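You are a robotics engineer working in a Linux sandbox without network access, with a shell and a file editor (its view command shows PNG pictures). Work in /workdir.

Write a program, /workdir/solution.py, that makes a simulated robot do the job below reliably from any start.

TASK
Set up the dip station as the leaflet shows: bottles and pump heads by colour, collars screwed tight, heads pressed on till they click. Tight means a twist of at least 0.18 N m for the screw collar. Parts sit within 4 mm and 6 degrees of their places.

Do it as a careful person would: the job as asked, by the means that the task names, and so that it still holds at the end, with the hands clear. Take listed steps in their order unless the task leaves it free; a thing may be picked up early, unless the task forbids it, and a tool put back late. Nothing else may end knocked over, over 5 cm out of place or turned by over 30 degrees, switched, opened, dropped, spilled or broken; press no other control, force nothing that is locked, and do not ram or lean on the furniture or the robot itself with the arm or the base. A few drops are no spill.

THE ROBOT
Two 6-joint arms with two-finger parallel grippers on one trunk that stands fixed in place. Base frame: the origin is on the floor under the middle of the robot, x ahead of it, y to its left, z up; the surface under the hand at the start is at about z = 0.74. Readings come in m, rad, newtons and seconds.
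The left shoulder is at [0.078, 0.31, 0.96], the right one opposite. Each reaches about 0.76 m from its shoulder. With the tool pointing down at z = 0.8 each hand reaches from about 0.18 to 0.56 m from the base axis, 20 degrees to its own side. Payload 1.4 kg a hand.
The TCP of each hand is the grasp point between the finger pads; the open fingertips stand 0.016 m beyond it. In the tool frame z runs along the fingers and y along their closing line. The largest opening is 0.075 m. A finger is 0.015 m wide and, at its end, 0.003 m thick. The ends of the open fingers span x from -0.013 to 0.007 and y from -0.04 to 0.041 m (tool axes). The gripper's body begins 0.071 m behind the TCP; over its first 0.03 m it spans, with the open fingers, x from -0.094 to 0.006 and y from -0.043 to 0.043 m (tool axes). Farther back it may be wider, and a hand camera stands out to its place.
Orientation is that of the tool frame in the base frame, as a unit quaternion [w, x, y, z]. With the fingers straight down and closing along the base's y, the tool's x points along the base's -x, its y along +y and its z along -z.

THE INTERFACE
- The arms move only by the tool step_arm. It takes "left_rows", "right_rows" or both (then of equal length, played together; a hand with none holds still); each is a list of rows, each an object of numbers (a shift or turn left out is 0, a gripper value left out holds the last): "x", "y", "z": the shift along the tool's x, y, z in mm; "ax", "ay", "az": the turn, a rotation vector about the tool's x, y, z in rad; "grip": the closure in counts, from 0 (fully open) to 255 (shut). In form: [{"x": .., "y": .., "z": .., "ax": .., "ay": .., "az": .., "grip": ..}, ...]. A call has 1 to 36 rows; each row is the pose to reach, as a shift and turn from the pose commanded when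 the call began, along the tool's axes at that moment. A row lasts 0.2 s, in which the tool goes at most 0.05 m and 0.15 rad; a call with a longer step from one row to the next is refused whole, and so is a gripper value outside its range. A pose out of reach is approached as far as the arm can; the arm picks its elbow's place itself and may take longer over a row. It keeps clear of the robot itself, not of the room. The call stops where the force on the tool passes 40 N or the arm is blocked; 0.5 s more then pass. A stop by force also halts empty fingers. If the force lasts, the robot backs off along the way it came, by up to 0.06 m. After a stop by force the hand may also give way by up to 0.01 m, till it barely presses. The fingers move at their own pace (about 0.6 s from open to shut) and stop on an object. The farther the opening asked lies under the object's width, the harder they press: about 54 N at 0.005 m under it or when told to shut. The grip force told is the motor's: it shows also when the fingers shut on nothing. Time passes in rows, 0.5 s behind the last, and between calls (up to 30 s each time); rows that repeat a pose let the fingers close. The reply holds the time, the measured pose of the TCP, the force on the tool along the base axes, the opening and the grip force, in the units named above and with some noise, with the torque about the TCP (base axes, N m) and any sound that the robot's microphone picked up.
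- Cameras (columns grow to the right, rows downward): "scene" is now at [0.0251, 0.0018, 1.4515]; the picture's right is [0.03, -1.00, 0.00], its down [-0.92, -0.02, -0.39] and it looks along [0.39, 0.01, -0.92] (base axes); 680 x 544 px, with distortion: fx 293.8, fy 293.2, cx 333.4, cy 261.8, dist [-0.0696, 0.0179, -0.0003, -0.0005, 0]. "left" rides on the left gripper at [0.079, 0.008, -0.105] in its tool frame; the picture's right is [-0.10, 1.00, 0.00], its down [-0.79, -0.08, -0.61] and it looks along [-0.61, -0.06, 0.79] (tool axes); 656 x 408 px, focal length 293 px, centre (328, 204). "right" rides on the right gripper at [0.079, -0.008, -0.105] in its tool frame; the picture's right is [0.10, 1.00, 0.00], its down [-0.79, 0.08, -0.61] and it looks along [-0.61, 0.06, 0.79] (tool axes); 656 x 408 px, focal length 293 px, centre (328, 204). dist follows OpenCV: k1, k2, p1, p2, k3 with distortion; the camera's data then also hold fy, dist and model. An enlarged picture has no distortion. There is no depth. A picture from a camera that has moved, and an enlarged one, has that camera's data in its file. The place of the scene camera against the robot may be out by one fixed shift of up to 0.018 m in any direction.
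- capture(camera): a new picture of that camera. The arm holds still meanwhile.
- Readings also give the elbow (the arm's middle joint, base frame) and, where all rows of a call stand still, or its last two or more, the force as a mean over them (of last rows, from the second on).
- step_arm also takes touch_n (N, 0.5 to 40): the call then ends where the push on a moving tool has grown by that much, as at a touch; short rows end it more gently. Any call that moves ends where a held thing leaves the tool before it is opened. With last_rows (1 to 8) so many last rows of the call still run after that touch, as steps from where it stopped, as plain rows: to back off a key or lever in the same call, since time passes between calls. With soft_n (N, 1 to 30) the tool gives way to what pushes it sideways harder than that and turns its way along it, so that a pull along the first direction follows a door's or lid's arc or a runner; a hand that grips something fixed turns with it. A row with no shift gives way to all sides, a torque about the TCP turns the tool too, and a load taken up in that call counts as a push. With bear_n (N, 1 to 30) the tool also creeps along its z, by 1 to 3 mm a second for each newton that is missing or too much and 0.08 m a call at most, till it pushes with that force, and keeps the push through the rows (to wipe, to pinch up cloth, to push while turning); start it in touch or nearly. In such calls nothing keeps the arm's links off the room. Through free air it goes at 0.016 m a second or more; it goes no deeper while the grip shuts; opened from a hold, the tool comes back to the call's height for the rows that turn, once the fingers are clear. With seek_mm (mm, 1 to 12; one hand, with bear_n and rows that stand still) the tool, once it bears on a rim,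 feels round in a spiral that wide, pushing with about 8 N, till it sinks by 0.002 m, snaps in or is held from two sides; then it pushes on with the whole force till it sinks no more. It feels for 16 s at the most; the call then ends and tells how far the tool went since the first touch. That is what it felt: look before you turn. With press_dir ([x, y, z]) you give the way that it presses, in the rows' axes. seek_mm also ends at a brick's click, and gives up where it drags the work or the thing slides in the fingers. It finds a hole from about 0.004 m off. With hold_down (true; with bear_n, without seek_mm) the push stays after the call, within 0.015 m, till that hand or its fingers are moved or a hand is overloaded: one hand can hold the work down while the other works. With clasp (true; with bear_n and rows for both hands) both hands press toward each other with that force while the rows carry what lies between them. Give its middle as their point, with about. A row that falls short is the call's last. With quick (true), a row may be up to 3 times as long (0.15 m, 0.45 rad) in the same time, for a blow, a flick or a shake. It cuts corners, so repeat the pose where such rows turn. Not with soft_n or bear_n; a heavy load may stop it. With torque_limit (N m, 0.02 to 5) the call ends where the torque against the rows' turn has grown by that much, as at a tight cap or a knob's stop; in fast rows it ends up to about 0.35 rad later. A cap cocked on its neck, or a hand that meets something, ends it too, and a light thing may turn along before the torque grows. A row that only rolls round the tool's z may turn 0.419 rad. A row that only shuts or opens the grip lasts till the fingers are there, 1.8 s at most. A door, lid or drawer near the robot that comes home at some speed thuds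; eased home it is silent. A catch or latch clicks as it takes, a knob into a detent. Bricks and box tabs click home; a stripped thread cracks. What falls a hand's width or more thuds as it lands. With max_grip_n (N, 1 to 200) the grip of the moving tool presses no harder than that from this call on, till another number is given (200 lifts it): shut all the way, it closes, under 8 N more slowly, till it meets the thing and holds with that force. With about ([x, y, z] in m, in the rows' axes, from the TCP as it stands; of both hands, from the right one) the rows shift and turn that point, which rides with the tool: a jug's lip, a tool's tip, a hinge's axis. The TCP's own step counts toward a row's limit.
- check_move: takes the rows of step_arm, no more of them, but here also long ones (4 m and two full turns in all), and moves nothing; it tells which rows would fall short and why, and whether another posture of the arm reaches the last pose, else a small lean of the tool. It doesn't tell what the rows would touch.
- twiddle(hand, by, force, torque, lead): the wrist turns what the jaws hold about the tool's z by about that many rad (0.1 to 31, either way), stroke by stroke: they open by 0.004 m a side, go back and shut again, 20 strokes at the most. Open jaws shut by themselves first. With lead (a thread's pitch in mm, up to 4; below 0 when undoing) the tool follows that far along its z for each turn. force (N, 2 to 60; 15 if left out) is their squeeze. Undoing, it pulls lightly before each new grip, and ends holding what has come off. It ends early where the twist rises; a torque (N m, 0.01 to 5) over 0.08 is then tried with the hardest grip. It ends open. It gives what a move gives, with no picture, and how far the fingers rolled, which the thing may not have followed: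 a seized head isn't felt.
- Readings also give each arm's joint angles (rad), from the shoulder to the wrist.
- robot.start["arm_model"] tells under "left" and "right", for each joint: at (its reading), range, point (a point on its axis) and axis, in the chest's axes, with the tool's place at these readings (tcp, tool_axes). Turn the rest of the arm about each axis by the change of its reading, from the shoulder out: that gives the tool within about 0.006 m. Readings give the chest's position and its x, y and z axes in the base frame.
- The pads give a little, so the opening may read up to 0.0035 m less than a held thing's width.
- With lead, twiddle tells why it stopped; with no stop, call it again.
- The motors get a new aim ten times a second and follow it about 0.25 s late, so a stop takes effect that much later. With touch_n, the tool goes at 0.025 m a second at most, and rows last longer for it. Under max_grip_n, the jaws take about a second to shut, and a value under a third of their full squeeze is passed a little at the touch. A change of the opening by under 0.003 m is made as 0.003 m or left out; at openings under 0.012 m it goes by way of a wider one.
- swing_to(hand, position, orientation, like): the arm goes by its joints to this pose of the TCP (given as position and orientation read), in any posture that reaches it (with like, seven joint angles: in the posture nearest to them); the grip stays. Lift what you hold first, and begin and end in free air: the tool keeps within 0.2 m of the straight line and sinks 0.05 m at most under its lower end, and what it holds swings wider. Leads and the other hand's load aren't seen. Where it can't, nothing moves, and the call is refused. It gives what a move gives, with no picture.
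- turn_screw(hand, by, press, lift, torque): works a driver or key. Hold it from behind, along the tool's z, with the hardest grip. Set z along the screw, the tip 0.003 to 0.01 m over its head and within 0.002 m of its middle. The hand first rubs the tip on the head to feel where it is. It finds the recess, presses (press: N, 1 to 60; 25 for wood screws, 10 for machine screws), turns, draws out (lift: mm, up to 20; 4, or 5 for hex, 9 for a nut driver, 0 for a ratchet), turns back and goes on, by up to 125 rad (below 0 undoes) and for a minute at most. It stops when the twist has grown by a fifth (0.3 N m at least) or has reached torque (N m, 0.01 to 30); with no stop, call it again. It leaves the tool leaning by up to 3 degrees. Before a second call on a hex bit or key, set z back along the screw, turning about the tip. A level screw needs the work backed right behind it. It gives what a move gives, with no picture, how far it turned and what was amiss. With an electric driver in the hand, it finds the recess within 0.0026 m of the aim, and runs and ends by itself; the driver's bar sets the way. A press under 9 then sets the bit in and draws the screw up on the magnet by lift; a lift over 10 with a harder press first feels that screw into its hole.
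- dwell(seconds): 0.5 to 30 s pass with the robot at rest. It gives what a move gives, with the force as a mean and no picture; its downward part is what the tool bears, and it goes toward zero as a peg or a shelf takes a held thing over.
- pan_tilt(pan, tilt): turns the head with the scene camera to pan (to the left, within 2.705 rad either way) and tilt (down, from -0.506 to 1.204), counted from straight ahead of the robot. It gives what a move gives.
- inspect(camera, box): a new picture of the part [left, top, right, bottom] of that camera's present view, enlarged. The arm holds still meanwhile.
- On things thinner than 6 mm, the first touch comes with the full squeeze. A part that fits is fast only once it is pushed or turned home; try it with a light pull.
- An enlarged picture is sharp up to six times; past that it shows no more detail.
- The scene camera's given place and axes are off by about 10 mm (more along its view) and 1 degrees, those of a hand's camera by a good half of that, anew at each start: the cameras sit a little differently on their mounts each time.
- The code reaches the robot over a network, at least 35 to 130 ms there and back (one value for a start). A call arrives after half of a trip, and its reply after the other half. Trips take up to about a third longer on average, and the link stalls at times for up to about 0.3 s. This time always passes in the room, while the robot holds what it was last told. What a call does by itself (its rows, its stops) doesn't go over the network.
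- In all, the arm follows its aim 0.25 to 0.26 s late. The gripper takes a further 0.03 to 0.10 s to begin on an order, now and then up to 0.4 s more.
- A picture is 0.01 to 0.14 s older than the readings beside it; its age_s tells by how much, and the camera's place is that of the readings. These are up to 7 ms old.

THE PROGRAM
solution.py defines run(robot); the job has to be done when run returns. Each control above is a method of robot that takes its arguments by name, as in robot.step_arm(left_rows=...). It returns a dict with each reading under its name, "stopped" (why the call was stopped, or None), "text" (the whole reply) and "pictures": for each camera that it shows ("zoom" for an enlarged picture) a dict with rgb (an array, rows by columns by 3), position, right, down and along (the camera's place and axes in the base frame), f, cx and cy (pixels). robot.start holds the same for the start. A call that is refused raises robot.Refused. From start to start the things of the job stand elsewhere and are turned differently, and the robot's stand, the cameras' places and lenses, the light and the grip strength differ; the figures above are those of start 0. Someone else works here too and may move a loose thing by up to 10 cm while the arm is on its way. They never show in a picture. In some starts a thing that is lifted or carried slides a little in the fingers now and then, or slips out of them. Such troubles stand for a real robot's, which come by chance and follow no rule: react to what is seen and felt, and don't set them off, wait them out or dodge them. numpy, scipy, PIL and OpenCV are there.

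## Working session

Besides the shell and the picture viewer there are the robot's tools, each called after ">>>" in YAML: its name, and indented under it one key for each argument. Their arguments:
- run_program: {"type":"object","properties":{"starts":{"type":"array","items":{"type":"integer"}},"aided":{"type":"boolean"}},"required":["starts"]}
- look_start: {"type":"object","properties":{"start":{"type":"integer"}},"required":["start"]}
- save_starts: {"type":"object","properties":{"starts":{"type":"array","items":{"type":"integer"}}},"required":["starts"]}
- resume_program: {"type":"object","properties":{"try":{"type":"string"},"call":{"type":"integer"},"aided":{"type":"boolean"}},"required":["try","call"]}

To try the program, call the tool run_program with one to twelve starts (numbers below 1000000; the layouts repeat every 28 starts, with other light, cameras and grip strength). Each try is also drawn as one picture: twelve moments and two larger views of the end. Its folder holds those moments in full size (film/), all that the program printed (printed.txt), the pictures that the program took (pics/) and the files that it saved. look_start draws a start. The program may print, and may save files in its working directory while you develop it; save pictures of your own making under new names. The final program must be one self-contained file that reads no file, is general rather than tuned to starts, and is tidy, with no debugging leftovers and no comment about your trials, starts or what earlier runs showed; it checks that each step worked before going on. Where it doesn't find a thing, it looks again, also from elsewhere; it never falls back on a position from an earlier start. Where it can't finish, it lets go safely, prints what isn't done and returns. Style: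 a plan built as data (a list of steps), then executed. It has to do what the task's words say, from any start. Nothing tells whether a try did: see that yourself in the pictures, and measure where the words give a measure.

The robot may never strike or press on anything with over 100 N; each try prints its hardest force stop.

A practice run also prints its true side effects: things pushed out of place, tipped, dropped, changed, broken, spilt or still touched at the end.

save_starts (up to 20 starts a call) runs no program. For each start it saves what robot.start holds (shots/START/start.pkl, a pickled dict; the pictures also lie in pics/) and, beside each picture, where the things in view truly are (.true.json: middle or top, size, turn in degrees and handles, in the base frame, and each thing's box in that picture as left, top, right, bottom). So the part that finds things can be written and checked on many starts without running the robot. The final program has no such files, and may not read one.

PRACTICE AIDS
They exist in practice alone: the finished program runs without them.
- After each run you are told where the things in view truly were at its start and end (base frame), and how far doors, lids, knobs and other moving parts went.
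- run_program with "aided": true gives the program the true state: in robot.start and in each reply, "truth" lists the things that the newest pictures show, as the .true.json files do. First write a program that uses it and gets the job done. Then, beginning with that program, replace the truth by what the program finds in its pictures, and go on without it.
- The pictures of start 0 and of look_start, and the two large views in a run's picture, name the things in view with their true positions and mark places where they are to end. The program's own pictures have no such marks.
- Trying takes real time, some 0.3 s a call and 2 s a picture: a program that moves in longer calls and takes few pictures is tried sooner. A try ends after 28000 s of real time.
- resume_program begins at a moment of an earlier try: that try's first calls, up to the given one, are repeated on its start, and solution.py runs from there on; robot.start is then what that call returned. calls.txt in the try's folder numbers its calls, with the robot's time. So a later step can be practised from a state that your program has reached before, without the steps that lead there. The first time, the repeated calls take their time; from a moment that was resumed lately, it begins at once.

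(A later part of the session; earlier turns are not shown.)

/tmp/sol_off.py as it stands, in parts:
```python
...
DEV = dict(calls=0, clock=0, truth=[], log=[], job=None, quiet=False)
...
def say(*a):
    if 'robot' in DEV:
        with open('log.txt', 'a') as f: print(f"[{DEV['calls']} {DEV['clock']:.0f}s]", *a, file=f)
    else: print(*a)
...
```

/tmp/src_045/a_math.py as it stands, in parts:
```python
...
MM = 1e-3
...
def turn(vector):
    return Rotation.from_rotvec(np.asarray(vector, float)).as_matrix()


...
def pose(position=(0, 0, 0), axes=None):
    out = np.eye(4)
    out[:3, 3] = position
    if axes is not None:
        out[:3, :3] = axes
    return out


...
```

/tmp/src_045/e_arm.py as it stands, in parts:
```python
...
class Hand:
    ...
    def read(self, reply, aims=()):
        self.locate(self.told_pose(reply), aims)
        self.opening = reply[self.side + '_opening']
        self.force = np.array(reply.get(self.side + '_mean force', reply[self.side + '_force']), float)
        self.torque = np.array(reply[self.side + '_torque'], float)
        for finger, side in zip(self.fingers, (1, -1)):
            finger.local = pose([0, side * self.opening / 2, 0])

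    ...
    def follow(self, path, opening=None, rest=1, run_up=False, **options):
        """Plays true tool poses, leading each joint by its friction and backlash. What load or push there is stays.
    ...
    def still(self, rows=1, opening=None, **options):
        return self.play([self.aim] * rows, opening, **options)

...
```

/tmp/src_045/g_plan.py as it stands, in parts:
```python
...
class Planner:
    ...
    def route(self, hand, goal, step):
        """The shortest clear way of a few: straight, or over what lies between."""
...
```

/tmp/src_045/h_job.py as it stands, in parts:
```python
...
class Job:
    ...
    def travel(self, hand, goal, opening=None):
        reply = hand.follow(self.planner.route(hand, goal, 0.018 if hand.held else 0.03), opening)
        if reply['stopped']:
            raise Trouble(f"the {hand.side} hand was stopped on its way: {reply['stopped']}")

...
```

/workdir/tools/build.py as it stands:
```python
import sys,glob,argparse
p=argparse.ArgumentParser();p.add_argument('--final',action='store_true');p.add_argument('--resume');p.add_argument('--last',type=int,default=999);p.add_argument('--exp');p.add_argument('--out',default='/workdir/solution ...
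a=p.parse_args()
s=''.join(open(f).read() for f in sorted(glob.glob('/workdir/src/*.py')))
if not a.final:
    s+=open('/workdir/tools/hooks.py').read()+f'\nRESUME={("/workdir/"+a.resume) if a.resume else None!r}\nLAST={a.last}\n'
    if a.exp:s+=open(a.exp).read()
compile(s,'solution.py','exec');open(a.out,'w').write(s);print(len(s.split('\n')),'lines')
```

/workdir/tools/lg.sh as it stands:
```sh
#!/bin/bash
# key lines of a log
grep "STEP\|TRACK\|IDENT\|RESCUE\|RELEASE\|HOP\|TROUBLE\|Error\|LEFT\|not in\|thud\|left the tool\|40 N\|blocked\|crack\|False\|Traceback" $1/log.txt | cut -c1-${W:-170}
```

View /workdir/runs/046_start7/film.png

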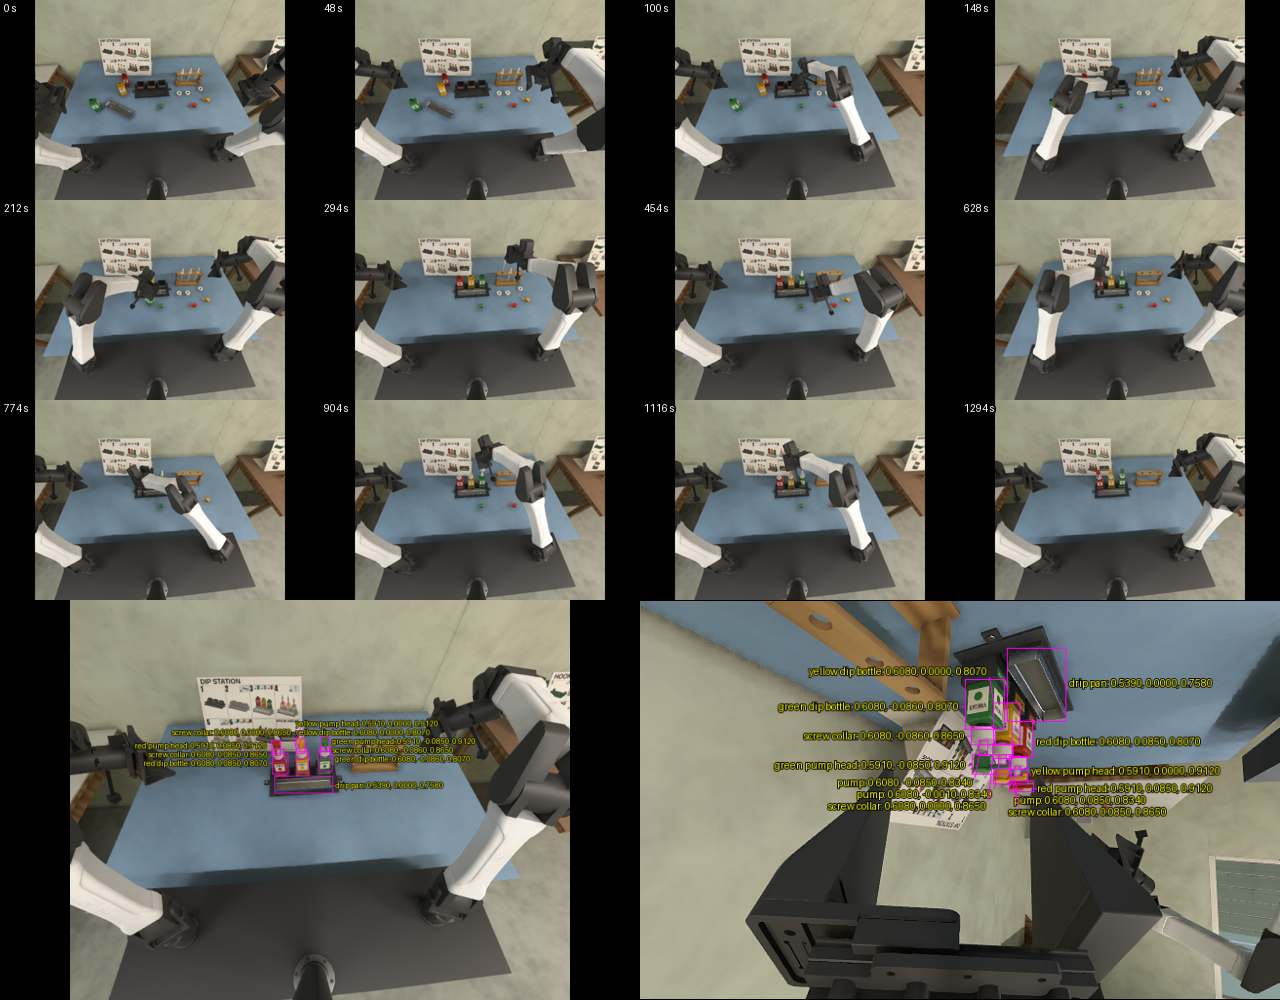

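```bash
cd /workdir && python - <<'EOF'
import glob,cv2,numpy as np
ims=[]
for s in (8,7,9,13):
    L=open(f'runs/046_start{s}/log.txt').read().split('\n')
    k=[int(l[1:].split()[0]) for l in L if 'STEP 7 ' in l][0]
    fs=sorted(glob.glob(f'runs/046_start{s}/ov_*_[lr].jpg'))
    fs=[f for f in fs if int(f.split('ov_')[1][:4])<=k][-2:]
    ims.append(np.vstack([cv2.resize(cv2.imread(f),(480,300),interpolation=cv2.INTER_AREA) for f in fs]))
cv2.imwrite('view/bottles4.jpg',np.hstack(ims))
EOF
grep "HOP\|TRACK\|IDENT\|RESCUE" runs/046_start7/log.txt | head -8; grep "HOP\|TRACK\|IDENT\|RESCUE\|RELEASE" runs/046_start9/log.txt | head -12;  grep "HOP\|TRACK\|IDENT\|RESCUE\|RELEASE" runs/046_start13/log.txt | head -14
```

```text
[32 52s] HOP pan right lean 40 True [533.1 -11.5 745.9] tilt 0>0
[67 101s] HOP yellow bottle left lean 60 True [600.7 -13.2 745.7] tilt 0>0
[101 156s] HOP red bottle left lean 50 True [603.7  71.7 745.6] tilt 0>0
[126 191s] HOP green bottle left lean 30 False [440.   0. 740.] tilt 0>0
[147 223s] HOP green bottle right lean 50 True [598.5 -98.3 745.6] tilt 0>0
[181 276s] HOP pump right lean 70 True [605.1  72.4 758.2] tilt 0>0
[207 319s] HOP pump right lean 60 True [602.2 -13.9 758.2] tilt 0>0
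[243 371s] HOP pump right lean 60 True [599.7 -98.  758.1] tilt 0>0
[32 49s] HOP pan left lean 40 True [539.2  -2.2 745.9] tilt 0>0
[70 100s] HOP yellow bottle left lean 60 True [606.7  -2.4 745.8] tilt 0>0
[102 151s] HOP red bottle left lean 50 True [606.6  82.7 745.7] tilt 0>0
[138 198s] HOP green bottle left lean 70 True [608.1 -87.4 745.6] tilt 0>0
[159 229s] TRACK green bottle [531.6 111.5 765. ]
[165 238s] TRACK green bottle [464. 182. 743.]
[171 245s] IDENTIFIED green bottle 89 of 120 0.94 713 c0.53 True tilt 90 [-137.7  156.6   24.4] err [-1.3  1.   0.4] yaw 9.5 tilt 90
[171 245s] HOP green bottle left lean 80 False [443.1 -43.1 764.2] tilt 90>90
[194 305s] HOP green bottle right lean 70 True [608.2 -87.4 745.6] tilt 90>0
[251 404s] HOP pump right lean 80 True [608.3  83.5 758.3] tilt 0>0
[280 449s] HOP pump right lean 70 True [608.2  -2.  758.3] tilt 0>0
[307 492s] HOP pump right lean 60 True [609.1 -86.7 758. ] tilt 0>0
[32 54s] HOP pan right lean 30 True [554.3  -9.2 745.9] tilt 0>0
[36 63s] TRACK pan [368.8 109.5 765. ]
[44 76s] IDENTIFIED pan 66 of 121 0.83 599 c0.71 True tilt 0 [-179.8  140.3    0.1] err [-0.8 -1.7  0.1] yaw 1.3 tilt 0
[44 76s] HOP pan right lean 30 True [554.7  -9.1 745.9] tilt 0>0
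[126 223s] HOP yellow bottle left lean 60 True [622.6  -8.6 745.7] tilt 0>0
[143 250s] TRACK yellow bottle [580.2  99.2 765. ]
[149 258s] TRACK yellow bottle [494. 146. 743.]
[155 267s] IDENTIFIED yellow bottle 48 of 60 0.87 723 c0.62 True tilt 90 [-129.9  134.4   24.4] err [-1.4  1.5  0.3] yaw -15.5 tilt 90
[155 267s] HOP red bottle left lean 50 True [621.3  76.4 745.6] tilt 0>0
[185 334s] HOP green bottle left lean 70 True [624.1 -93.6 745.7] tilt 0>0
[222 394s] HOP yellow bottle left lean 70 False [443.1 -43.1 764.2] tilt 90>90
[241 426s] HOP yellow bottle right lean 70 True [623.4  -9.  745.6] tilt 90>0
[280 503s] HOP pump right lean 70 True [622.6  76.5 758.2] tilt 0>0
[322 569s] HOP pump right lean 60 True [624.   -8.5 758.3] tilt 0>0
```

View /workdir/view/bottles4.jpg

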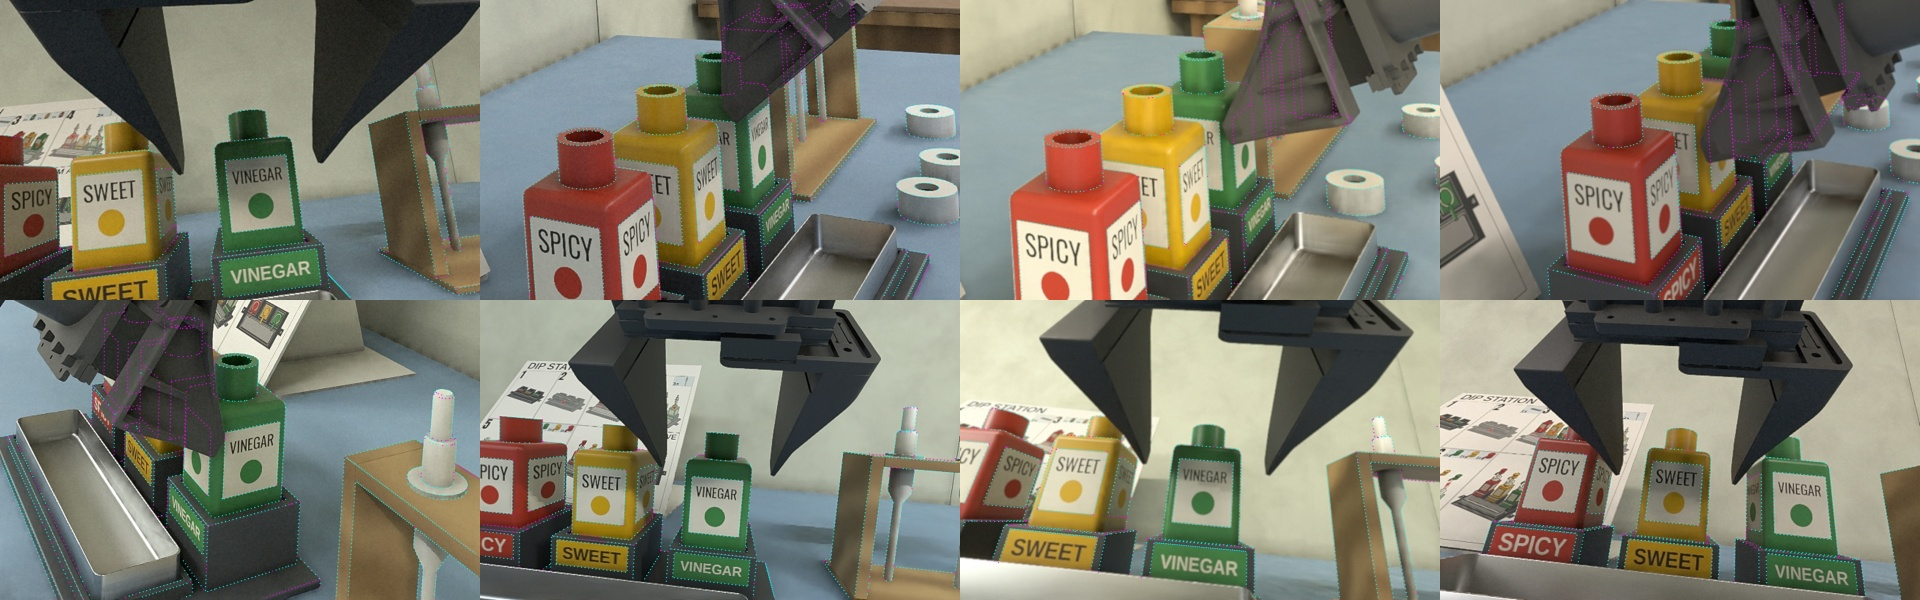

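```bash
cd /workdir && for d in runs/046_start*; do echo "$d snaps $(grep -c 'snap' $d/log.txt) cracks $(grep -ci 'crack' $d/log.txt) maxpress $(grep 'press \[' $d/log.txt | sed 's/.*\[\(.*\)\]/\1/' | awk '{m=sqrt($1*$1+$2*$2+$3*$3); if(m>x)x=m} END{print x}') attempts $(grep -c ' ON ' $d/log.txt)"; done; grep -h "twist\|release \[\|TIGHT\|stroke" runs/046_start1/log.txt | grep -v "stroke [0-9][0-9] \[.*\] \[.*\] \[.*11[1-6]" | cut -c1-170 | head -60; grep -h "robot:.*heard" runs/046_start*/log.txt | sed 's/.*robot: [a-z]* //' | cut -c1-60 | sort | uniq -c | sort -rn | head
```

```text
runs/046_start1 snaps 3 cracks 0 maxpress 17.8051 attempts 4
runs/046_start10 snaps 3 cracks 0 maxpress 18.9499 attempts 8
runs/046_start11 snaps 3 cracks 0 maxpress 17.9725 attempts 5
runs/046_start12 snaps 3 cracks 0 maxpress 17.0074 attempts 5
runs/046_start13 snaps 3 cracks 0 maxpress 17.659 attempts 5
runs/046_start4 snaps 3 cracks 0 maxpress 18.2269 attempts 4
runs/046_start6 snaps 3 cracks 0 maxpress 18.2508 attempts 3
runs/046_start7 snaps 3 cracks 0 maxpress 17.8561 attempts 4
runs/046_start8 snaps 3 cracks 0 maxpress 18.1598 attempts 4
runs/046_start9 snaps 3 cracks 0 maxpress 18.277 attempts 6
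[443 727s]   stroke 71 [0.13, 0.09, -0.06] [ 0.9 -0.3  2.9] [  0.    0.2 110.5]
[445 728s]     after release [(-90.0, 0), (-64.0, 0), (-77.0, 0)]
[454 741s]     twist [3.1 4.8 6.8] [-0.29, -0.03, 0.68] [-0.6 -3.   1.3]
[459 746s]     before release [(-91.0, 1), (-66.0, 1), (-83.0, 1)]
[459 746s]   stroke 7 [-0.1, 0.11, -0.01] [-4.6  2.5  0.3] [  0.    0.2 109.9]
[461 748s]     after release [(-91.0, 0), (-66.0, 0), (-83.0, 0)]
[473 763s]     twist [6.2 7.8 9.8] [-0.13, -0.1, 0.72] [-2.6 -3.4  3.1]
[478 768s]     before release [(-91.0, 1), (-66.0, 1), (-86.0, 1)]
[478 768s]   stroke 10 [-0.09, 0.19, 0.08] [-4.8  1.3  2.9] [ -0.1   0.1 110. ]
[480 769s]     after release [(-90.0, 0), (-65.0, 0), (-86.0, 0)]
[489 780s]     twist [ 3.8  5.9 10.6 12.1] [-0.05, -0.12, 0.73] [ 1.2 -4.3  0.3]
[494 785s]     before release [(-91.0, 0), (-67.0, 0), (-88.0, 0)]
[494 785s]   stroke 12 [-0.2, -0.07, 0.03] [-2.8  1.2 -1.8] [  0.    0.1 110. ]
[496 786s]     after release [(-91.0, 0), (-66.0, 0), (-87.0, 0)]
[500 788s] TIGHT [  0.1   0.1 109.9   0.    0.   -1. ] [(-91.0, 0), (-66.0, 0), (-87.0, 0)]
[614 993s]   stroke 73 [0.09, -0.02, 0.1] [-3.1  2.2  0.6] [  0.2   0.1 110.6]
[619 1002s]   stroke 18 [0.15, -0.17, -0.38] [-0.8  1.3 -0.9] [  0.2   0.3 110. ]
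[621 1003s]     after release [(-89.0, 0), (-37.0, 0), (-98.0, 0)]
[630 1015s]     twist [1.7 3.9 6.2] [0.1, -0.01, 0.65] [ 0.8 -5.1 -0.3]
[634 1019s]     before release [(-91.0, 1), (-39.0, 1), (-104.0, 1)]
[634 1019s]   stroke 6 [-0.12, 0.04, 0.05] [-2.8  1.5  0.8] [  0.3   0.2 109.8]
[636 1020s]     after release [(-91.0, 0), (-39.0, 0), (-104.0, 0)]
[643 1029s]     twist [1.2 3.1] [-0.27, 0.06, 0.86] [-3.9 -4.   0.1]
[649 1035s]     before release [(-90.0, 1), (-39.0, 1), (-106.0, 1)]
[649 1035s]   stroke 2 [-0.07, 0.15, 0.03] [-4.1  3.1  1.1] [  0.3   0.2 109.9]
[651 1036s]     after release [(-90.0, 0), (-39.0, 0), (-105.0, 0)]
[655 1038s] TIGHT [  0.6   0.4 110.   -0.1  -0.5  -1. ] [(-90.0, 0), (-39.0, 0), (-105.0, 0)]
[750 1222s]   stroke 73 [0.06, 0.06, 0.0] [0.1 0.8 3.8] [ -0.    0.4 110.7]
[752 1223s]     after release [(-90.0, 0), (-48.0, 0), (-52.0, 0)]
[758 1232s]     twist [1.8 3.3 4.8] [0.08, 0.06, 0.7] [ 3.6 -1.7  1.1]
[763 1237s]     before release [(-91.0, 0), (-50.0, 0), (-56.0, 0)]
[763 1237s]   stroke 5 [0.01, -0.12, 0.07] [-3.7 -0.6  1.1] [ -0.1   0.4 110. ]
[765 1238s]     after release [(-91.0, 0), (-50.0, 0), (-56.0, 0)]
[772 1247s]     twist [2.4] [-0.05, -0.13, 0.76] [ 3.7 -2.5 -0.5]
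[778 1253s]     before release [(-91.0, 1), (-50.0, 1), (-57.0, 1)]
[778 1253s]   stroke 2 [-0.26, 0.14, 0.1] [ 2.1 -1.9 -0.7] [ -0.1   0.4 110. ]
[780 1255s]     after release [(-91.0, 0), (-50.0, 0), (-57.0, 0)]
[784 1257s] TIGHT [  0.1   0.7 110.   -0.    0.1  -0.5] [(-91.0, 0), (-50.0, 0), (-57.0, 0)]
     30  ['heard: snap']
```

```bash
cd /workdir && cat > tools/exp_drops.py <<'EOF'

def prepare(job):
    rng = np.random.default_rng(int(abs(job.hands[0].pose[0, 3]) * 1e7) % 100000 + DEV['calls']); dropped = set(); travel = Job.travel
    def travel2(self, hand, goal, opening=None):
        thing = hand.held
        if thing is None or sys._getframe(1).f_code.co_name != 'fetch' or id(thing) in dropped: return travel(self, hand, goal, opening)
        dropped.add(id(thing))
        if rng.random() > CHANCE.get(thing.name.split()[-1], 0): return travel(self, hand, goal, opening)
        path = list(self.planner.route(hand, goal, 0.018)); k = max(1, int(rng.uniform(.05, 1) * len(path)))
        hand.follow(path[:k], rest=0)
        more = path[k:k + 3] or [path[-1]] * 2; tilt = rng.uniform(-.1, .1)
        say('DROP', thing.name, k, len(path), thing.position / MM)
        hand.follow([p @ pose(axes=turn([0, tilt * (i + 1) / len(more), 0])) for i, p in enumerate(more)], opening=hand.opening + 12 * MM)
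        hand.still(3, 0.)
        travel(self, hand, goal, opening)
    Job.travel = travel2
    if QUICK: Job.put_collar = Job.hang_collar
CHANCE = dict(pan=.5, bottle=.4, pump=.5, collar=.35, head=.35); QUICK = True
EOF
sed -i 's/grep "STEP/grep "DROP\\|STEP/' tools/lg.sh; python tools/build.py --exp tools/exp_drops.py
```

```text
2225 lines
```

>>> run_program:
  starts: [28,29,30,31,32,33,34,35]
  aided: true

```text
start 28: the program ran to its end; ended at 914 s after 437 calls; force stops 0; side effects: none; picture: runs/047_start28/film.png
truly, at the start (base frame, m): drip pan middle [0.38, 0.172, 0.752], turned -61.0 degrees; red dip bottle middle [0.68, 0.226, 0.801], turned -93.0 degrees; pump middle [0.628, -0.24, 0.826], turned -90.0 degrees; yellow dip bottle middle [0.525, 0.213, 0.801], turned -97.0 degrees; pump middle [0.628, -0.3, 0.826], turned -90.0 degrees; green dip bottle middle [0.627, 0.407, 0.801], turned -46.0 degrees; pump middle [0.628, -0.36, 0.826], turned -90.0 degrees; screw collar middle [0.56, -0.216, 0.749], turned -94.0 degrees; red pump head middle [0.343, -0.15, 0.752], turned 172.0 degrees; screw collar middle [0.484, -0.251, 0.749], turned -95.0 degrees; yellow pump head middle [0.335, -0.29, 0.752], turned -168.0 degrees; screw collar middle [0.56, -0.371, 0.749], turned -85.0 degrees; green pump head middle [0.42, -0.017, 0.752], turned -151.0 degrees
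truly, at the end (base frame, m): drip pan middle [0.54, 0.0, 0.758], turned -90.0 degrees; red dip bottle middle [0.608, 0.085, 0.807], turned -91.0 degrees; pump middle [0.662, -0.108, 0.751], turned -37.0 degrees; yellow dip bottle middle [0.608, 0.0, 0.807], turned 0.0 degrees; pump middle [0.677, 0.098, 0.75], turned -18.0 degrees; green dip bottle middle [0.609, -0.085, 0.807], turned -90.0 degrees; pump middle [0.609, -0.084, 0.834], turned -76.0 degrees; screw collar middle [0.56, -0.216, 0.749], turned -94.0 degrees; red pump head middle [0.343, -0.15, 0.752], turned 172.0 degrees; screw collar middle [0.484, -0.251, 0.749], turned -95.0 degrees; yellow pump head middle [0.335, -0.29, 0.752], turned -168.0 degrees; screw collar middle [0.56, -0.371, 0.749], turned -85.0 degrees; green pump head middle [0.463, -0.102, 0.75], turned -57.0 degrees
put the drip pan into its recess: the pan slipped out of the fingers
put the middle bottle into its pocket: the yellow bottle slipped out of the fingers
put a pump into the left bottle: the pump slipped out of the fingers
put a pump into the middle bottle: the pump slipped out of the fingers
put a pump into the left bottle: no grasp takes the pump
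put a pump into the middle bottle: the pump isn't where it was
put a pump into the left bottle: no grasp takes the pump
put a pump into the middle bottle: no grasp takes the pump
put a pump into the left bottle: no grasp takes the pump
put a pump into the middle bottle: no grasp takes the pump
put a pump into the left bottle: no grasp takes the pump
put a pump into the middle bottle: no grasp takes the pump
put a pump into the left bottle: no grasp takes the pump
put a pump into the middle bottle: no grasp takes the pump
put a pump into the left bottle: no grasp takes the pump
put a pump into the middle bottle: no grasp takes the pump
left: 9

start 29: the program ran to its end; ended at 1589 s after 923 calls; force stops 0; side effects: none; picture: runs/047_start29/film.png
truly, at the start (base frame, m): drip pan middle [0.398, 0.123, 0.752], turned -114.0 degrees; red dip bottle middle [0.609, 0.307, 0.801], turned -68.0 degrees; pump middle [0.628, -0.24, 0.826], turned -90.0 degrees; yellow dip bottle middle [0.527, 0.228, 0.801], turned -75.0 degrees; pump middle [0.628, -0.3, 0.826], turned -90.0 degrees; green dip bottle middle [0.437, 0.414, 0.801], turned -55.0 degrees; pump middle [0.628, -0.36, 0.826], turned -90.0 degrees; screw collar middle [0.574, -0.196, 0.749], turned -110.0 degrees; red pump head middle [0.306, -0.145, 0.752], turned 164.0 degrees; screw collar middle [0.511, -0.21, 0.749], turned -99.0 degrees; yellow pump head middle [0.468, -0.339, 0.752], turned 160.0 degrees; screw collar middle [0.571, -0.333, 0.749], turned -67.0 degrees; green pump head middle [0.352, -0.053, 0.752], turned -156.0 degrees
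truly, at the end (base frame, m): drip pan middle [0.54, 0.0, 0.758], turned -90.0 degrees; red dip bottle middle [0.608, 0.085, 0.807], turned -90.0 degrees; pump middle [0.608, 0.085, 0.834], turned -61.0 degrees; yellow dip bottle middle [0.608, 0.0, 0.807], turned 0.0 degrees; pump middle [0.608, 0.0, 0.834], turned -53.0 degrees; green dip bottle middle [0.609, -0.085, 0.807], turned -90.0 degrees; pump middle [0.608, -0.085, 0.834], turned 51.0 degrees; screw collar middle [0.609, -0.085, 0.871], turned -93.0 degrees; red pump head middle [0.591, 0.085, 0.912], turned -90.0 degrees; screw collar middle [0.608, 0.085, 0.871], turned -52.0 degrees; yellow pump head middle [0.592, 0.0, 0.912], turned -90.0 degrees; screw collar middle [0.608, 0.0, 0.871], turned -40.0 degrees; green pump head middle [0.591, -0.085, 0.912], turned -90.0 degrees; leaflet middle [0.785, 0.307, 0.873], turned -82.0 degrees
put the drip pan into its recess: the pan slipped out of the fingers
put the middle bottle into its pocket: the yellow bottle slipped out of the fingers
put a pump into the right bottle: the pump slipped out of the fingers
press the head onto the middle pump: the yellow head slipped out of the fingers
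press the head onto the left pump: the red head slipped out of the fingers
press the head onto the right pump: the green head slipped out of the fingers
left: 0

start 30: the program ran to its end; ended at 1448 s after 576 calls; force stops 1, the hardest at 40 N; side effects: none; picture: runs/047_start30/film.png
truly, at the start (base frame, m): drip pan middle [0.362, 0.149, 0.752], turned -72.0 degrees; red dip bottle middle [0.533, 0.301, 0.801], turned -105.0 degrees; pump middle [0.628, -0.24, 0.826], turned -90.0 degrees; yellow dip bottle middle [0.571, 0.2, 0.801], turned -102.0 degrees; pump middle [0.628, -0.3, 0.826], turned -90.0 degrees; green dip bottle middle [0.46, 0.419, 0.801], turned -87.0 degrees; pump middle [0.628, -0.36, 0.826], turned -90.0 degrees; screw collar middle [0.431, -0.076, 0.749], turned -68.0 degrees; red pump head middle [0.352, -0.194, 0.752], turned 152.0 degrees; screw collar middle [0.554, -0.251, 0.749], turned -76.0 degrees; yellow pump head middle [0.433, -0.328, 0.752], turned 175.0 degrees; screw collar middle [0.53, -0.329, 0.749], turned -89.0 degrees; green pump head middle [0.417, -0.175, 0.752], turned -176.0 degrees
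truly, at the end (base frame, m): drip pan middle [0.541, 0.0, 0.758], turned -90.0 degrees; red dip bottle middle [0.608, 0.085, 0.807], turned -90.0 degrees; pump middle [0.609, 0.086, 0.834], turned -61.0 degrees; yellow dip bottle middle [0.608, 0.0, 0.807], turned -90.0 degrees; pump middle [0.674, -0.345, 0.751], turned 79.0 degrees; green dip bottle middle [0.608, -0.085, 0.807], turned 180.0 degrees; pump middle [0.609, -0.083, 0.834], turned -63.0 degrees; screw collar middle [0.431, -0.076, 0.749], turned -68.0 degrees; red pump head middle [0.352, -0.194, 0.752], turned 152.0 degrees; screw collar middle [0.554, -0.251, 0.749], turned -76.0 degrees; yellow pump head middle [0.433, -0.328, 0.752], turned 175.0 degrees; screw collar middle [0.53, -0.329, 0.749], turned -89.0 degrees; green pump head middle [0.417, -0.175, 0.752], turned -176.0 degrees; leaflet middle [0.763, 0.174, 0.873], turned -89.0 degrees
put the right bottle into its pocket: the green bottle slipped out of the fingers
put a pump into the middle bottle: the pump slipped out of the fingers
put a pump into the middle bottle: the pump isn't where it was
put a pump into the middle bottle: the pump isn't where it was
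put a pump into the middle bottle: the pump isn't where it was
put a pump into the middle bottle: the right hand was stopped on its way: stopped in row 20 (right hand): the force on the tool passed its limit at 40 N (the readings are from after the stop); the commanded pose is now the measured one
put a pump into the middle bottle: the pump isn't where it was
put a pump into the middle bottle: the pump isn't where it was
left: 8

start 31: the program ran to its end; ended at 1198 s after 537 calls; force stops 0; side effects: none; picture: runs/047_start31/film.png
truly, at the start (base frame, m): drip pan middle [0.405, 0.263, 0.752], turned -78.0 degrees; red dip bottle middle [0.645, 0.315, 0.801], turned -88.0 degrees; pump middle [0.628, -0.24, 0.826], turned -90.0 degrees; yellow dip bottle middle [0.535, 0.241, 0.801], turned -68.0 degrees; pump middle [0.628, -0.3, 0.826], turned -90.0 degrees; green dip bottle middle [0.499, 0.411, 0.801], turned -95.0 degrees; pump middle [0.628, -0.36, 0.826], turned -90.0 degrees; screw collar middle [0.525, -0.2, 0.749], turned -119.0 degrees; red pump head middle [0.329, -0.181, 0.752], turned 167.0 degrees; screw collar middle [0.495, -0.274, 0.749], turned -79.0 degrees; yellow pump head middle [0.441, -0.348, 0.752], turned -146.0 degrees; screw collar middle [0.539, -0.37, 0.749], turned -53.0 degrees; green pump head middle [0.342, -0.038, 0.752], turned -168.0 degrees
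truly, at the end (base frame, m): drip pan middle [0.54, 0.0, 0.758], turned -90.0 degrees; red dip bottle middle [0.608, 0.085, 0.807], turned -90.0 degrees; pump middle [0.655, 0.117, 0.75], turned -3.0 degrees; yellow dip bottle middle [0.608, 0.0, 0.807], turned -90.0 degrees; pump middle [0.609, -0.001, 0.834], turned 152.0 degrees; green dip bottle middle [0.608, -0.085, 0.807], turned -91.0 degrees; pump middle [0.608, -0.085, 0.834], turned 62.0 degrees; screw collar middle [0.521, -0.208, 0.749], turned -118.0 degrees; red pump head middle [0.329, -0.181, 0.752], turned 167.0 degrees; screw collar middle [0.495, -0.274, 0.749], turned -79.0 degrees; yellow pump head middle [0.441, -0.348, 0.752], turned -146.0 degrees; screw collar middle [0.539, -0.37, 0.749], turned -53.0 degrees; green pump head middle [0.342, -0.038, 0.752], turned -168.0 degrees
put the drip pan into its recess: the pan slipped out of the fingers
put the left bottle into its pocket: the red bottle slid in the fingers
put a pump into the left bottle: the pump slipped out of the fingers
put a pump into the middle bottle: the pump slipped out of the fingers
put a pump into the right bottle: the pump slipped out of the fingers
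put a pump into the left bottle: no grasp takes the pump
put a pump into the middle bottle: the pump slipped out of the fingers
put a pump into the right bottle: the pump slipped out of the fingers
put a pump into the left bottle: no grasp takes the pump
put a pump into the left bottle: no grasp takes the pump
put a pump into the left bottle: no grasp takes the pump
put a pump into the left bottle: no grasp takes the pump
put a pump into the left bottle: no grasp takes the pump
left: 8

start 32: the program ran to its end; ended at 2403 s after 788 calls; force stops 0; side effects: none; picture: runs/047_start32/film.png
truly, at the start (base frame, m): drip pan middle [0.376, 0.125, 0.752], turned -66.0 degrees; red dip bottle middle [0.541, 0.3, 0.801], turned -94.0 degrees; pump middle [0.628, -0.24, 0.826], turned -90.0 degrees; yellow dip bottle middle [0.547, 0.222, 0.801], turned -87.0 degrees; pump middle [0.628, -0.3, 0.826], turned -90.0 degrees; green dip bottle middle [0.457, 0.387, 0.801], turned -104.0 degrees; pump middle [0.628, -0.36, 0.826], turned -90.0 degrees; screw collar middle [0.388, -0.084, 0.749], turned -88.0 degrees; red pump head middle [0.357, -0.262, 0.752], turned 178.0 degrees; screw collar middle [0.526, -0.174, 0.749], turned -91.0 degrees; yellow pump head middle [0.413, -0.395, 0.752], turned -175.0 degrees; screw collar middle [0.527, -0.358, 0.749], turned -92.0 degrees; green pump head middle [0.438, -0.21, 0.752], turned -180.0 degrees
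truly, at the end (base frame, m): drip pan middle [0.54, 0.0, 0.758], turned -90.0 degrees; red dip bottle middle [0.608, 0.085, 0.807], turned -90.0 degrees; pump middle [0.654, -0.037, 0.752], turned 104.0 degrees; yellow dip bottle middle [0.609, -0.001, 0.807], turned -90.0 degrees; pump middle [0.61, -0.001, 0.834], turned -60.0 degrees; green dip bottle middle [0.608, -0.086, 0.807], turned -90.0 degrees; pump middle [0.609, -0.086, 0.834], turned -61.0 degrees; screw collar middle [0.388, -0.084, 0.749], turned -88.0 degrees; red pump head middle [0.357, -0.262, 0.752], turned 178.0 degrees; screw collar middle [0.526, -0.174, 0.749], turned -91.0 degrees; yellow pump head middle [0.413, -0.395, 0.752], turned -175.0 degrees; screw collar middle [0.527, -0.358, 0.749], turned -92.0 degrees; green pump head middle [0.438, -0.21, 0.752], turned -180.0 degrees; leaflet middle [0.741, 0.261, 0.873], turned -83.0 degrees
put the drip pan into its recess: the pan slipped out of the fingers
put a pump into the left bottle: the pump slipped out of the fingers
put a pump into the right bottle: the pump slipped out of the fingers
put a pump into the left bottle: the pump isn't where it was
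put a pump into the left bottle: the pump isn't where it was
put a pump into the left bottle: the pump isn't where it was
put a pump into the left bottle: the pump isn't where it was
put a pump into the left bottle: the pump isn't where it was
put a pump into the left bottle: the pump isn't where it was
left: 8

start 33: the program ran to its end; ended at 2403 s after 884 calls; force stops 0; side effects: none; picture: runs/047_start33/film.png
truly, at the start (base frame, m): drip pan middle [0.381, 0.24, 0.752], turned -94.0 degrees; red dip bottle middle [0.556, 0.313, 0.801], turned -92.0 degrees; pump middle [0.628, -0.24, 0.826], turned -90.0 degrees; yellow dip bottle middle [0.538, 0.24, 0.801], turned -106.0 degrees; pump middle [0.628, -0.3, 0.826], turned -90.0 degrees; green dip bottle middle [0.471, 0.397, 0.801], turned -76.0 degrees; pump middle [0.628, -0.36, 0.826], turned -90.0 degrees; screw collar middle [0.508, -0.179, 0.749], turned -108.0 degrees; red pump head middle [0.356, -0.151, 0.752], turned 165.0 degrees; screw collar middle [0.562, -0.272, 0.749], turned -104.0 degrees; yellow pump head middle [0.345, -0.252, 0.752], turned -156.0 degrees; screw collar middle [0.561, -0.377, 0.749], turned -77.0 degrees; green pump head middle [0.442, -0.04, 0.752], turned -141.0 degrees
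truly, at the end (base frame, m): drip pan middle [0.54, 0.0, 0.758], turned -90.0 degrees; red dip bottle middle [0.609, 0.085, 0.807], turned 0.0 degrees; pump middle [0.61, 0.086, 0.834], turned -60.0 degrees; yellow dip bottle middle [0.608, 0.0, 0.807], turned 89.0 degrees; pump middle [0.383, -0.134, 0.75], turned -114.0 degrees; green dip bottle middle [0.608, -0.085, 0.807], turned -90.0 degrees; pump middle [0.608, -0.083, 0.834], turned -75.0 degrees; screw collar middle [0.508, -0.179, 0.749], turned -108.0 degrees; red pump head middle [0.353, -0.155, 0.752], turned 170.0 degrees; screw collar middle [0.562, -0.272, 0.749], turned -104.0 degrees; yellow pump head middle [0.345, -0.252, 0.752], turned -156.0 degrees; screw collar middle [0.561, -0.377, 0.749], turned -77.0 degrees; green pump head middle [0.423, -0.031, 0.752], turned 157.0 degrees; leaflet middle [0.745, 0.317, 0.873], turned -84.0 degrees
put the drip pan into its recess: the pan slipped out of the fingers
put the middle bottle into its pocket: the yellow bottle slipped out of the fingers
put the left bottle into its pocket: the red bottle slipped out of the fingers
put a pump into the middle bottle: the pump slipped out of the fingers
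put a pump into the middle bottle: the pump can't be found
put a pump into the middle bottle: the pump can't be found
put a pump into the middle bottle: the pump can't be found
put a pump into the middle bottle: the pump can't be found
put a pump into the middle bottle: the pump can't be found
put a pump into the middle bottle: the pump can't be found
left: 8

start 34: the program ran to its end; ended at 1575 s after 851 calls; force stops 0; side effects: none; picture: runs/047_start34/film.png
truly, at the start (base frame, m): drip pan middle [0.361, 0.167, 0.752], turned -102.0 degrees; red dip bottle middle [0.657, 0.293, 0.801], turned -74.0 degrees; pump middle [0.628, -0.24, 0.826], turned -90.0 degrees; yellow dip bottle middle [0.532, 0.234, 0.801], turned -101.0 degrees; pump middle [0.628, -0.3, 0.826], turned -90.0 degrees; green dip bottle middle [0.57, 0.38, 0.801], turned -52.0 degrees; pump middle [0.628, -0.36, 0.826], turned -90.0 degrees; screw collar middle [0.403, -0.075, 0.749], turned -93.0 degrees; red pump head middle [0.315, -0.223, 0.752], turned -169.0 degrees; screw collar middle [0.518, -0.213, 0.749], turned -83.0 degrees; yellow pump head middle [0.444, -0.371, 0.752], turned -151.0 degrees; screw collar middle [0.518, -0.298, 0.749], turned -87.0 degrees; green pump head middle [0.409, -0.169, 0.752], turned 177.0 degrees
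truly, at the end (base frame, m): drip pan middle [0.54, -0.001, 0.758], turned -90.0 degrees; red dip bottle middle [0.608, 0.085, 0.807], turned -90.0 degrees; pump middle [0.608, 0.085, 0.834], turned -64.0 degrees; yellow dip bottle middle [0.608, 0.0, 0.807], turned -90.0 degrees; pump middle [0.608, 0.0, 0.834], turned -67.0 degrees; green dip bottle middle [0.608, -0.085, 0.807], turned -89.0 degrees; pump middle [0.607, -0.086, 0.834], turned -90.0 degrees; screw collar middle [0.608, 0.085, 0.871], turned -62.0 degrees; red pump head middle [0.591, 0.086, 0.912], turned -90.0 degrees; screw collar middle [0.608, 0.0, 0.871], turned -54.0 degrees; yellow pump head middle [0.591, 0.0, 0.913], turned -90.0 degrees; screw collar middle [0.608, -0.085, 0.871], turned -79.0 degrees; green pump head middle [0.591, -0.086, 0.912], turned -90.0 degrees; leaflet middle [0.814, 0.266, 0.873], turned -90.0 degrees
put the right bottle into its pocket: the green bottle slipped out of the fingers
put a pump into the right bottle: the pump slipped out of the fingers
screw a collar onto the middle bottle: the collar slipped out of the fingers
screw a collar onto the right bottle: the collar isn't where it was
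press the head onto the right pump: the green head slipped out of the fingers
left: 0

start 35: the program ran to its end; ended at 1534 s after 858 calls; force stops 0; side effects: none; picture: runs/047_start35/film.png
truly, at the start (base frame, m): drip pan middle [0.411, 0.24, 0.752], turned -121.0 degrees; red dip bottle middle [0.648, 0.204, 0.801], turned -76.0 degrees; pump middle [0.628, -0.24, 0.826], turned -90.0 degrees; yellow dip bottle middle [0.563, 0.221, 0.801], turned -74.0 degrees; pump middle [0.628, -0.3, 0.826], turned -90.0 degrees; green dip bottle middle [0.435, 0.396, 0.801], turned -70.0 degrees; pump middle [0.628, -0.36, 0.826], turned -90.0 degrees; screw collar middle [0.518, -0.212, 0.749], turned -106.0 degrees; red pump head middle [0.4, -0.289, 0.752], turned -173.0 degrees; screw collar middle [0.516, -0.279, 0.749], turned -96.0 degrees; yellow pump head middle [0.443, -0.401, 0.752], turned 163.0 degrees; screw collar middle [0.548, -0.392, 0.749], turned -96.0 degrees; green pump head middle [0.405, -0.052, 0.752], turned -126.0 degrees
truly, at the end (base frame, m): drip pan middle [0.54, 0.0, 0.758], turned 90.0 degrees; red dip bottle middle [0.608, 0.085, 0.807], turned -90.0 degrees; pump middle [0.607, 0.085, 0.834], turned -71.0 degrees; yellow dip bottle middle [0.608, 0.0, 0.807], turned -90.0 degrees; pump middle [0.608, 0.001, 0.834], turned -40.0 degrees; green dip bottle middle [0.608, -0.085, 0.807], turned -180.0 degrees; pump middle [0.608, -0.085, 0.834], turned -49.0 degrees; screw collar middle [0.608, 0.0, 0.871], turned -84.0 degrees; red pump head middle [0.591, 0.085, 0.912], turned -90.0 degrees; screw collar middle [0.608, 0.085, 0.871], turned -62.0 degrees; yellow pump head middle [0.591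, 0.001, 0.912], turned -91.0 degrees; screw collar middle [0.608, -0.085, 0.871], turned -64.0 degrees; green pump head middle [0.523, -0.068, 0.771], turned -35.0 degrees
put the right bottle into its pocket: the green bottle slipped out of the fingers
put a pump into the middle bottle: the pump slipped out of the fingers
screw a collar onto the left bottle: the collar slipped out of the fingers
press the head onto the middle pump: the yellow head slipped out of the fingers
press the head onto the left pump: the red head slipped out of the fingers
press the head onto the right pump: the green head slipped out of the fingers
press the head onto the right pump: the fingers met something at the green head
press the head onto the right pump: the fingers met something at the green head
press the head onto the right pump: no grasp takes the green head
press the head onto the right pump: no grasp takes the green head
press the head onto the right pump: no grasp takes the green head
press the head onto the right pump: no grasp takes the green head
left: 2
```

```bash
cd /workdir; for s in 33 30 32; do echo "== $s"; tools/lg.sh runs/047_start$s | awk '/STEP 7 /{f=1} f' | grep -v "^.*STEP" | head -42 | cut -c1-165; done
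```

```text
== 33
[331 644s] HOP pump right lean 70 True [609.2  69.7 758.1] tilt 0>0
[359 692s] HOP pump right lean 60 True [606.7 -15.9 758.1] tilt 0>0
[373 719s] DROP pump 12 18 [ 610.9 -120.2  887.1]
[374 720s]    robot: right  ['heard: thud']
[375 722s] TROUBLE the pump slipped out of the fingers
[380 728s] TRACK pump [609.5 -64.2 765. ]
[386 735s] TRACK pump [674. 218. 743.]
[394 749s] TRACK pump [668. 320. 743.]
[400 786s] TRACK pump [668. 368. 743.]
[408 826s] TRACK pump [656. 452. 743.]
[418 872s] TRACK pump [644. 404. 761.]
[428 916s] TRACK pump [674. 164. 743.]
[436 958s] TRACK pump [ 660. -140.  765.]
[444 1001s] TRACK pump [ 500. -140.  765.]
[450 1011s] TRACK pump [660. 140. 765.]
[456 1026s] TRACK pump [500. 140. 765.]
[462 1052s] TRACK pump [ 300. -140.  765.]
[470 1078s] TRACK pump [ 660. -400.  765.]
[476 1088s] TRACK pump [ 500. -400.  765.]
[482 1099s] TRACK pump [300. 140. 765.]
[492 1120s] TRACK pump [ 300. -400.  765.]
[498 1130s] HOP pump right lean 50 True [ 604.5 -100.4  758.1] tilt 0>0
[519 1166s]   confirm pump False 0.43 101 w0.27 m0.99  moved [0. 0. 0. 0. 0. 0.] err [0.2 0.1 0.4] yaw -0.1 tilt 0
[524 1174s] TRACK pump [609.5 -64.2 765. ]
[530 1182s] TRACK pump [674. 224. 743.]
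[538 1196s] TRACK pump [668. 314. 743.]
[544 1232s] TRACK pump [662. 380. 743.]
[552 1273s] TRACK pump [656. 452. 743.]
[562 1318s] TRACK pump [674. 164. 743.]
[570 1360s] TRACK pump [ 660. -140.  765.]
[578 1403s] TRACK pump [ 500. -140.  765.]
[584 1412s] TRACK pump [660. 140. 765.]
[590 1427s] TRACK pump [668. 284. 743.]
[596 1462s] TRACK pump [500. 140. 765.]
[602 1500s] TRACK pump [ 300. -140.  765.]
[610 1524s] TRACK pump [ 660. -400.  765.]
[616 1535s] TRACK pump [ 500. -400.  765.]
[622 1545s] TRACK pump [300. 140. 765.]
[632 1566s] TRACK pump [ 300. -400.  765.]
[638 1576s] TRACK pump [609.5 -64.2 765. ]
[644 1586s] TRACK pump [674. 224. 743.]
[652 1599s] TRACK pump [668. 308. 743.]
== 30
[254 432s] HOP pump right lean 70 True [626.9  86.5 758.2] tilt 0>0
[283 482s] HOP pump right lean 60 True [628.6   2.5 758.3] tilt 0>0
[293 499s] DROP pump 2 18 [ 655.9 -280.3  886.4]
[295 502s] TROUBLE the pump slipped out of the fingers
[300 508s] TRACK pump [ 654.  -226.1  765. ]
[306 517s] TRACK pump [ 660. -140.  765.]
[312 525s] IDENTIFIED pump 1 of 2 0.60 64 c-0.00 False tilt 82 [ -52.9 -107.4   11.7] err [ -63.1 -119.2  -72. ] yaw 5.8 tilt 0
[312 525s] HOP pump right lean 60 True [630.3 -82.9 758.1] tilt 0>0
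[357 594s] RESCUE pump right w 9 tool z [0.17, 0.36, -0.92] slant -0.23 [  0.   0. 144.]
[361 606s]   confirm pump False 0.12 17 w0.01 m1.00  moved [0. 0. 0. 0. 0. 0.] err [-63.5  49.4 -72.2] yaw 7.2 tilt 0
[361 606s] TROUBLE the pump isn't where it was
[363 609s] TRACK pump [564.3 -11.7 765. ]
[369 620s] TRACK pump [680. 242. 743.]
[377 642s] TRACK pump [680. 368. 743.]
[385 682s] TRACK pump [680. 320. 743.]
[393 723s] TRACK pump [680. 212. 755.]
[399 759s] TRACK pump [680. 284. 743.]
[405 795s] TRACK pump [680. 158. 755.]
[411 832s] TRACK pump [ 500. -140.  765.]
[419 878s] TRACK pump [ 660. -140.  765.]
[425 890s] IDENTIFIED pump 1 of 2 0.59 61 c0.00 False tilt 81 [ -52.3 -107.1   11.1] err [-62.9  50.  -72.1] yaw 6.2 tilt 0
[425 890s] RESCUE pump left w 9 tool z [0.25, -0.17, -0.96] slant 0.23 [  0.   0. 144.]
[429 904s]   confirm pump False 0.17 21 w0.02 m1.00  moved [0. 0. 0. 0. 0. 0.] err [-63.1  50.5 -71.6] yaw 6.5 tilt 0
[429 904s] TROUBLE the pump isn't where it was
[431 907s] TRACK pump [564.8 -10.5 765. ]
[441 924s] TRACK pump [ 500. -140.  765.]
[449 949s] TRACK pump [680. 266. 749.]
[457 964s] TRACK pump [680. 374. 743.]
[465 1004s] TRACK pump [680. 158. 755.]
[473 1045s] TRACK pump [668. 236. 761.]
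[479 1081s] TRACK pump [ 660. -140.  765.]
[487 1123s] IDENTIFIED pump 2 of 2 0.60 65 c-0.00 False tilt 86 [ -57.  -107.8   17.8] err [-63.   50.3 -70.9] yaw 1.0 tilt 0
[487 1123s] RESCUE pump left w 9 tool z [0.25, -0.25, -0.94] slant 0.24 [  0.   0. 144.]
[491 1137s]   confirm pump False 0.07 9 w0.01 m0.98  moved [0. 0. 0. 0. 0. 0.] err [-64.9  50.9 -71. ] yaw 2.1 tilt 0
[491 1137s] TROUBLE the pump isn't where it was
[493 1140s] TRACK pump [563.9  -9.9 765. ]
[503 1157s] TRACK pump [ 500. -140.  765.]
[511 1183s] IDENTIFIED pump 1 of 24 0.53 112 c-0.00 False tilt 89 [ -49.6 -107.2   20.6] err [-67.7  49.4 -72.5] yaw 5.7 tilt 0
[511 1183s] RESCUE pump right w 16 tool z [0.02, 0.68, -0.73] slant -0.25 [-3.   0.8 89.4]
[512 1196s]    robot: right stopped in row 20 (right hand): the force on the tool passed its limit at 40 N (the readings are from after the stop); the commanded pose
[512 1196s] TROUBLE the right hand was stopped on its way: stopped in row 20 (right hand): the force on the tool passed its limit at 40 N (the readings are from afte
[513 1198s]    robot: right  ['stops so far: 1, the hardest at 40 N']
== 32
[204 355s] HOP pump right lean 70 True [629.2  66.  758.1] tilt 0>0
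[217 383s] DROP pump 11 19 [636.1 -81.2 885.4]
[218 384s]    robot: right  ['heard: thud']
[219 386s] TROUBLE the pump slipped out of the fingers
[224 392s] TRACK pump [633.7 -21.7 765. ]
[232 402s] TRACK pump [668. 422. 743.]
[238 421s] TRACK pump [674. 332. 743.]
[244 458s] TRACK pump [674. 278. 743.]
[250 494s] TRACK pump [680. 224. 743.]
[256 531s] TRACK pump [ 660. -140.  765.]
[264 573s] IDENTIFIED pump 1 of 2 0.64 84 c0.00 False tilt 84 [ -54.8 -104.6   14.7] err [-106.9    7.3   10.2] yaw 2.9 tilt 88
[264 573s] HOP pump right lean 60 True [627.7 -20.3 758.2] tilt 0>0
[277 595s]   confirm pump False 0.41 64 w0.12 m0.76  moved [0. 0. 0. 0. 0. 0.] err [ 1.1 -1.2  1.9] yaw 0.1 tilt 0
[298 626s] HOP pump right lean 60 True [ 626.2 -105.4  758.1] tilt 0>0
[310 647s] DROP pump 10 16 [ 630.1 -207.3  882.2]
[311 649s]    robot: right  ['heard: thud']
[312 650s] TROUBLE the pump slipped out of the fingers
[317 656s] TRACK pump [ 629.3 -156.5  765. ]
[323 662s] IDENTIFIED pump 9 of 60 0.87 290 c0.16 False tilt 4 [  11.3 -195.2    8.6] err [ 2.7  1.2 -1.1] yaw 1.3 tilt 5
[323 662s] RESCUE pump right w 9 tool z [0.14, 0.59, -0.79] slant -0.23 [  0.   0. 144.]
[327 684s]   confirm pump False 0.12 18 w0.06 m1.00  moved [0. 0. 0. 0. 0. 0.] err [-64.6 -28.6 -70.1] yaw 3.5 tilt 0
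[327 684s] TROUBLE the pump isn't where it was
[329 686s] HOP pump right lean 60 True [ 626.4 -105.4  758.1] tilt 3>0
[355 725s]   confirm pump False 0.40 85 w0.24 m0.93  moved [0. 0. 0. 0. 0. 0.] err [ 0.  -0.2  0.5] yaw 0.8 tilt 0
[360 732s] TRACK pump [563.2 -25.7 765. ]
[366 743s] TRACK pump [680. 194. 743.]
[374 767s] TRACK pump [674. 314. 743.]
[380 803s] TRACK pump [662. 428. 743.]
[386 841s] TRACK pump [674. 278. 743.]
[392 878s] TRACK pump [680. 224. 743.]
[398 914s] TRACK pump [ 500. -140.  765.]
[406 960s] TRACK pump [ 660. -140.  765.]
[412 974s] TRACK pump [500. 140. 765.]
[420 992s] TRACK pump [660. 140. 765.]
[426 1006s] TRACK pump [ 300. -140.  765.]
[434 1048s] TRACK pump [300. 140. 765.]
[444 1068s] TRACK pump [ 500. -400.  765.]
[450 1078s] TRACK pump [668. 356. 743.]
[460 1095s] TRACK pump [ 660. -400.  765.]
[466 1133s] TRACK pump [500. 400. 765.]
[474 1147s] TRACK pump [563.2 -25.7 765. ]
[482 1164s] TRACK pump [680. 188. 743.]
```

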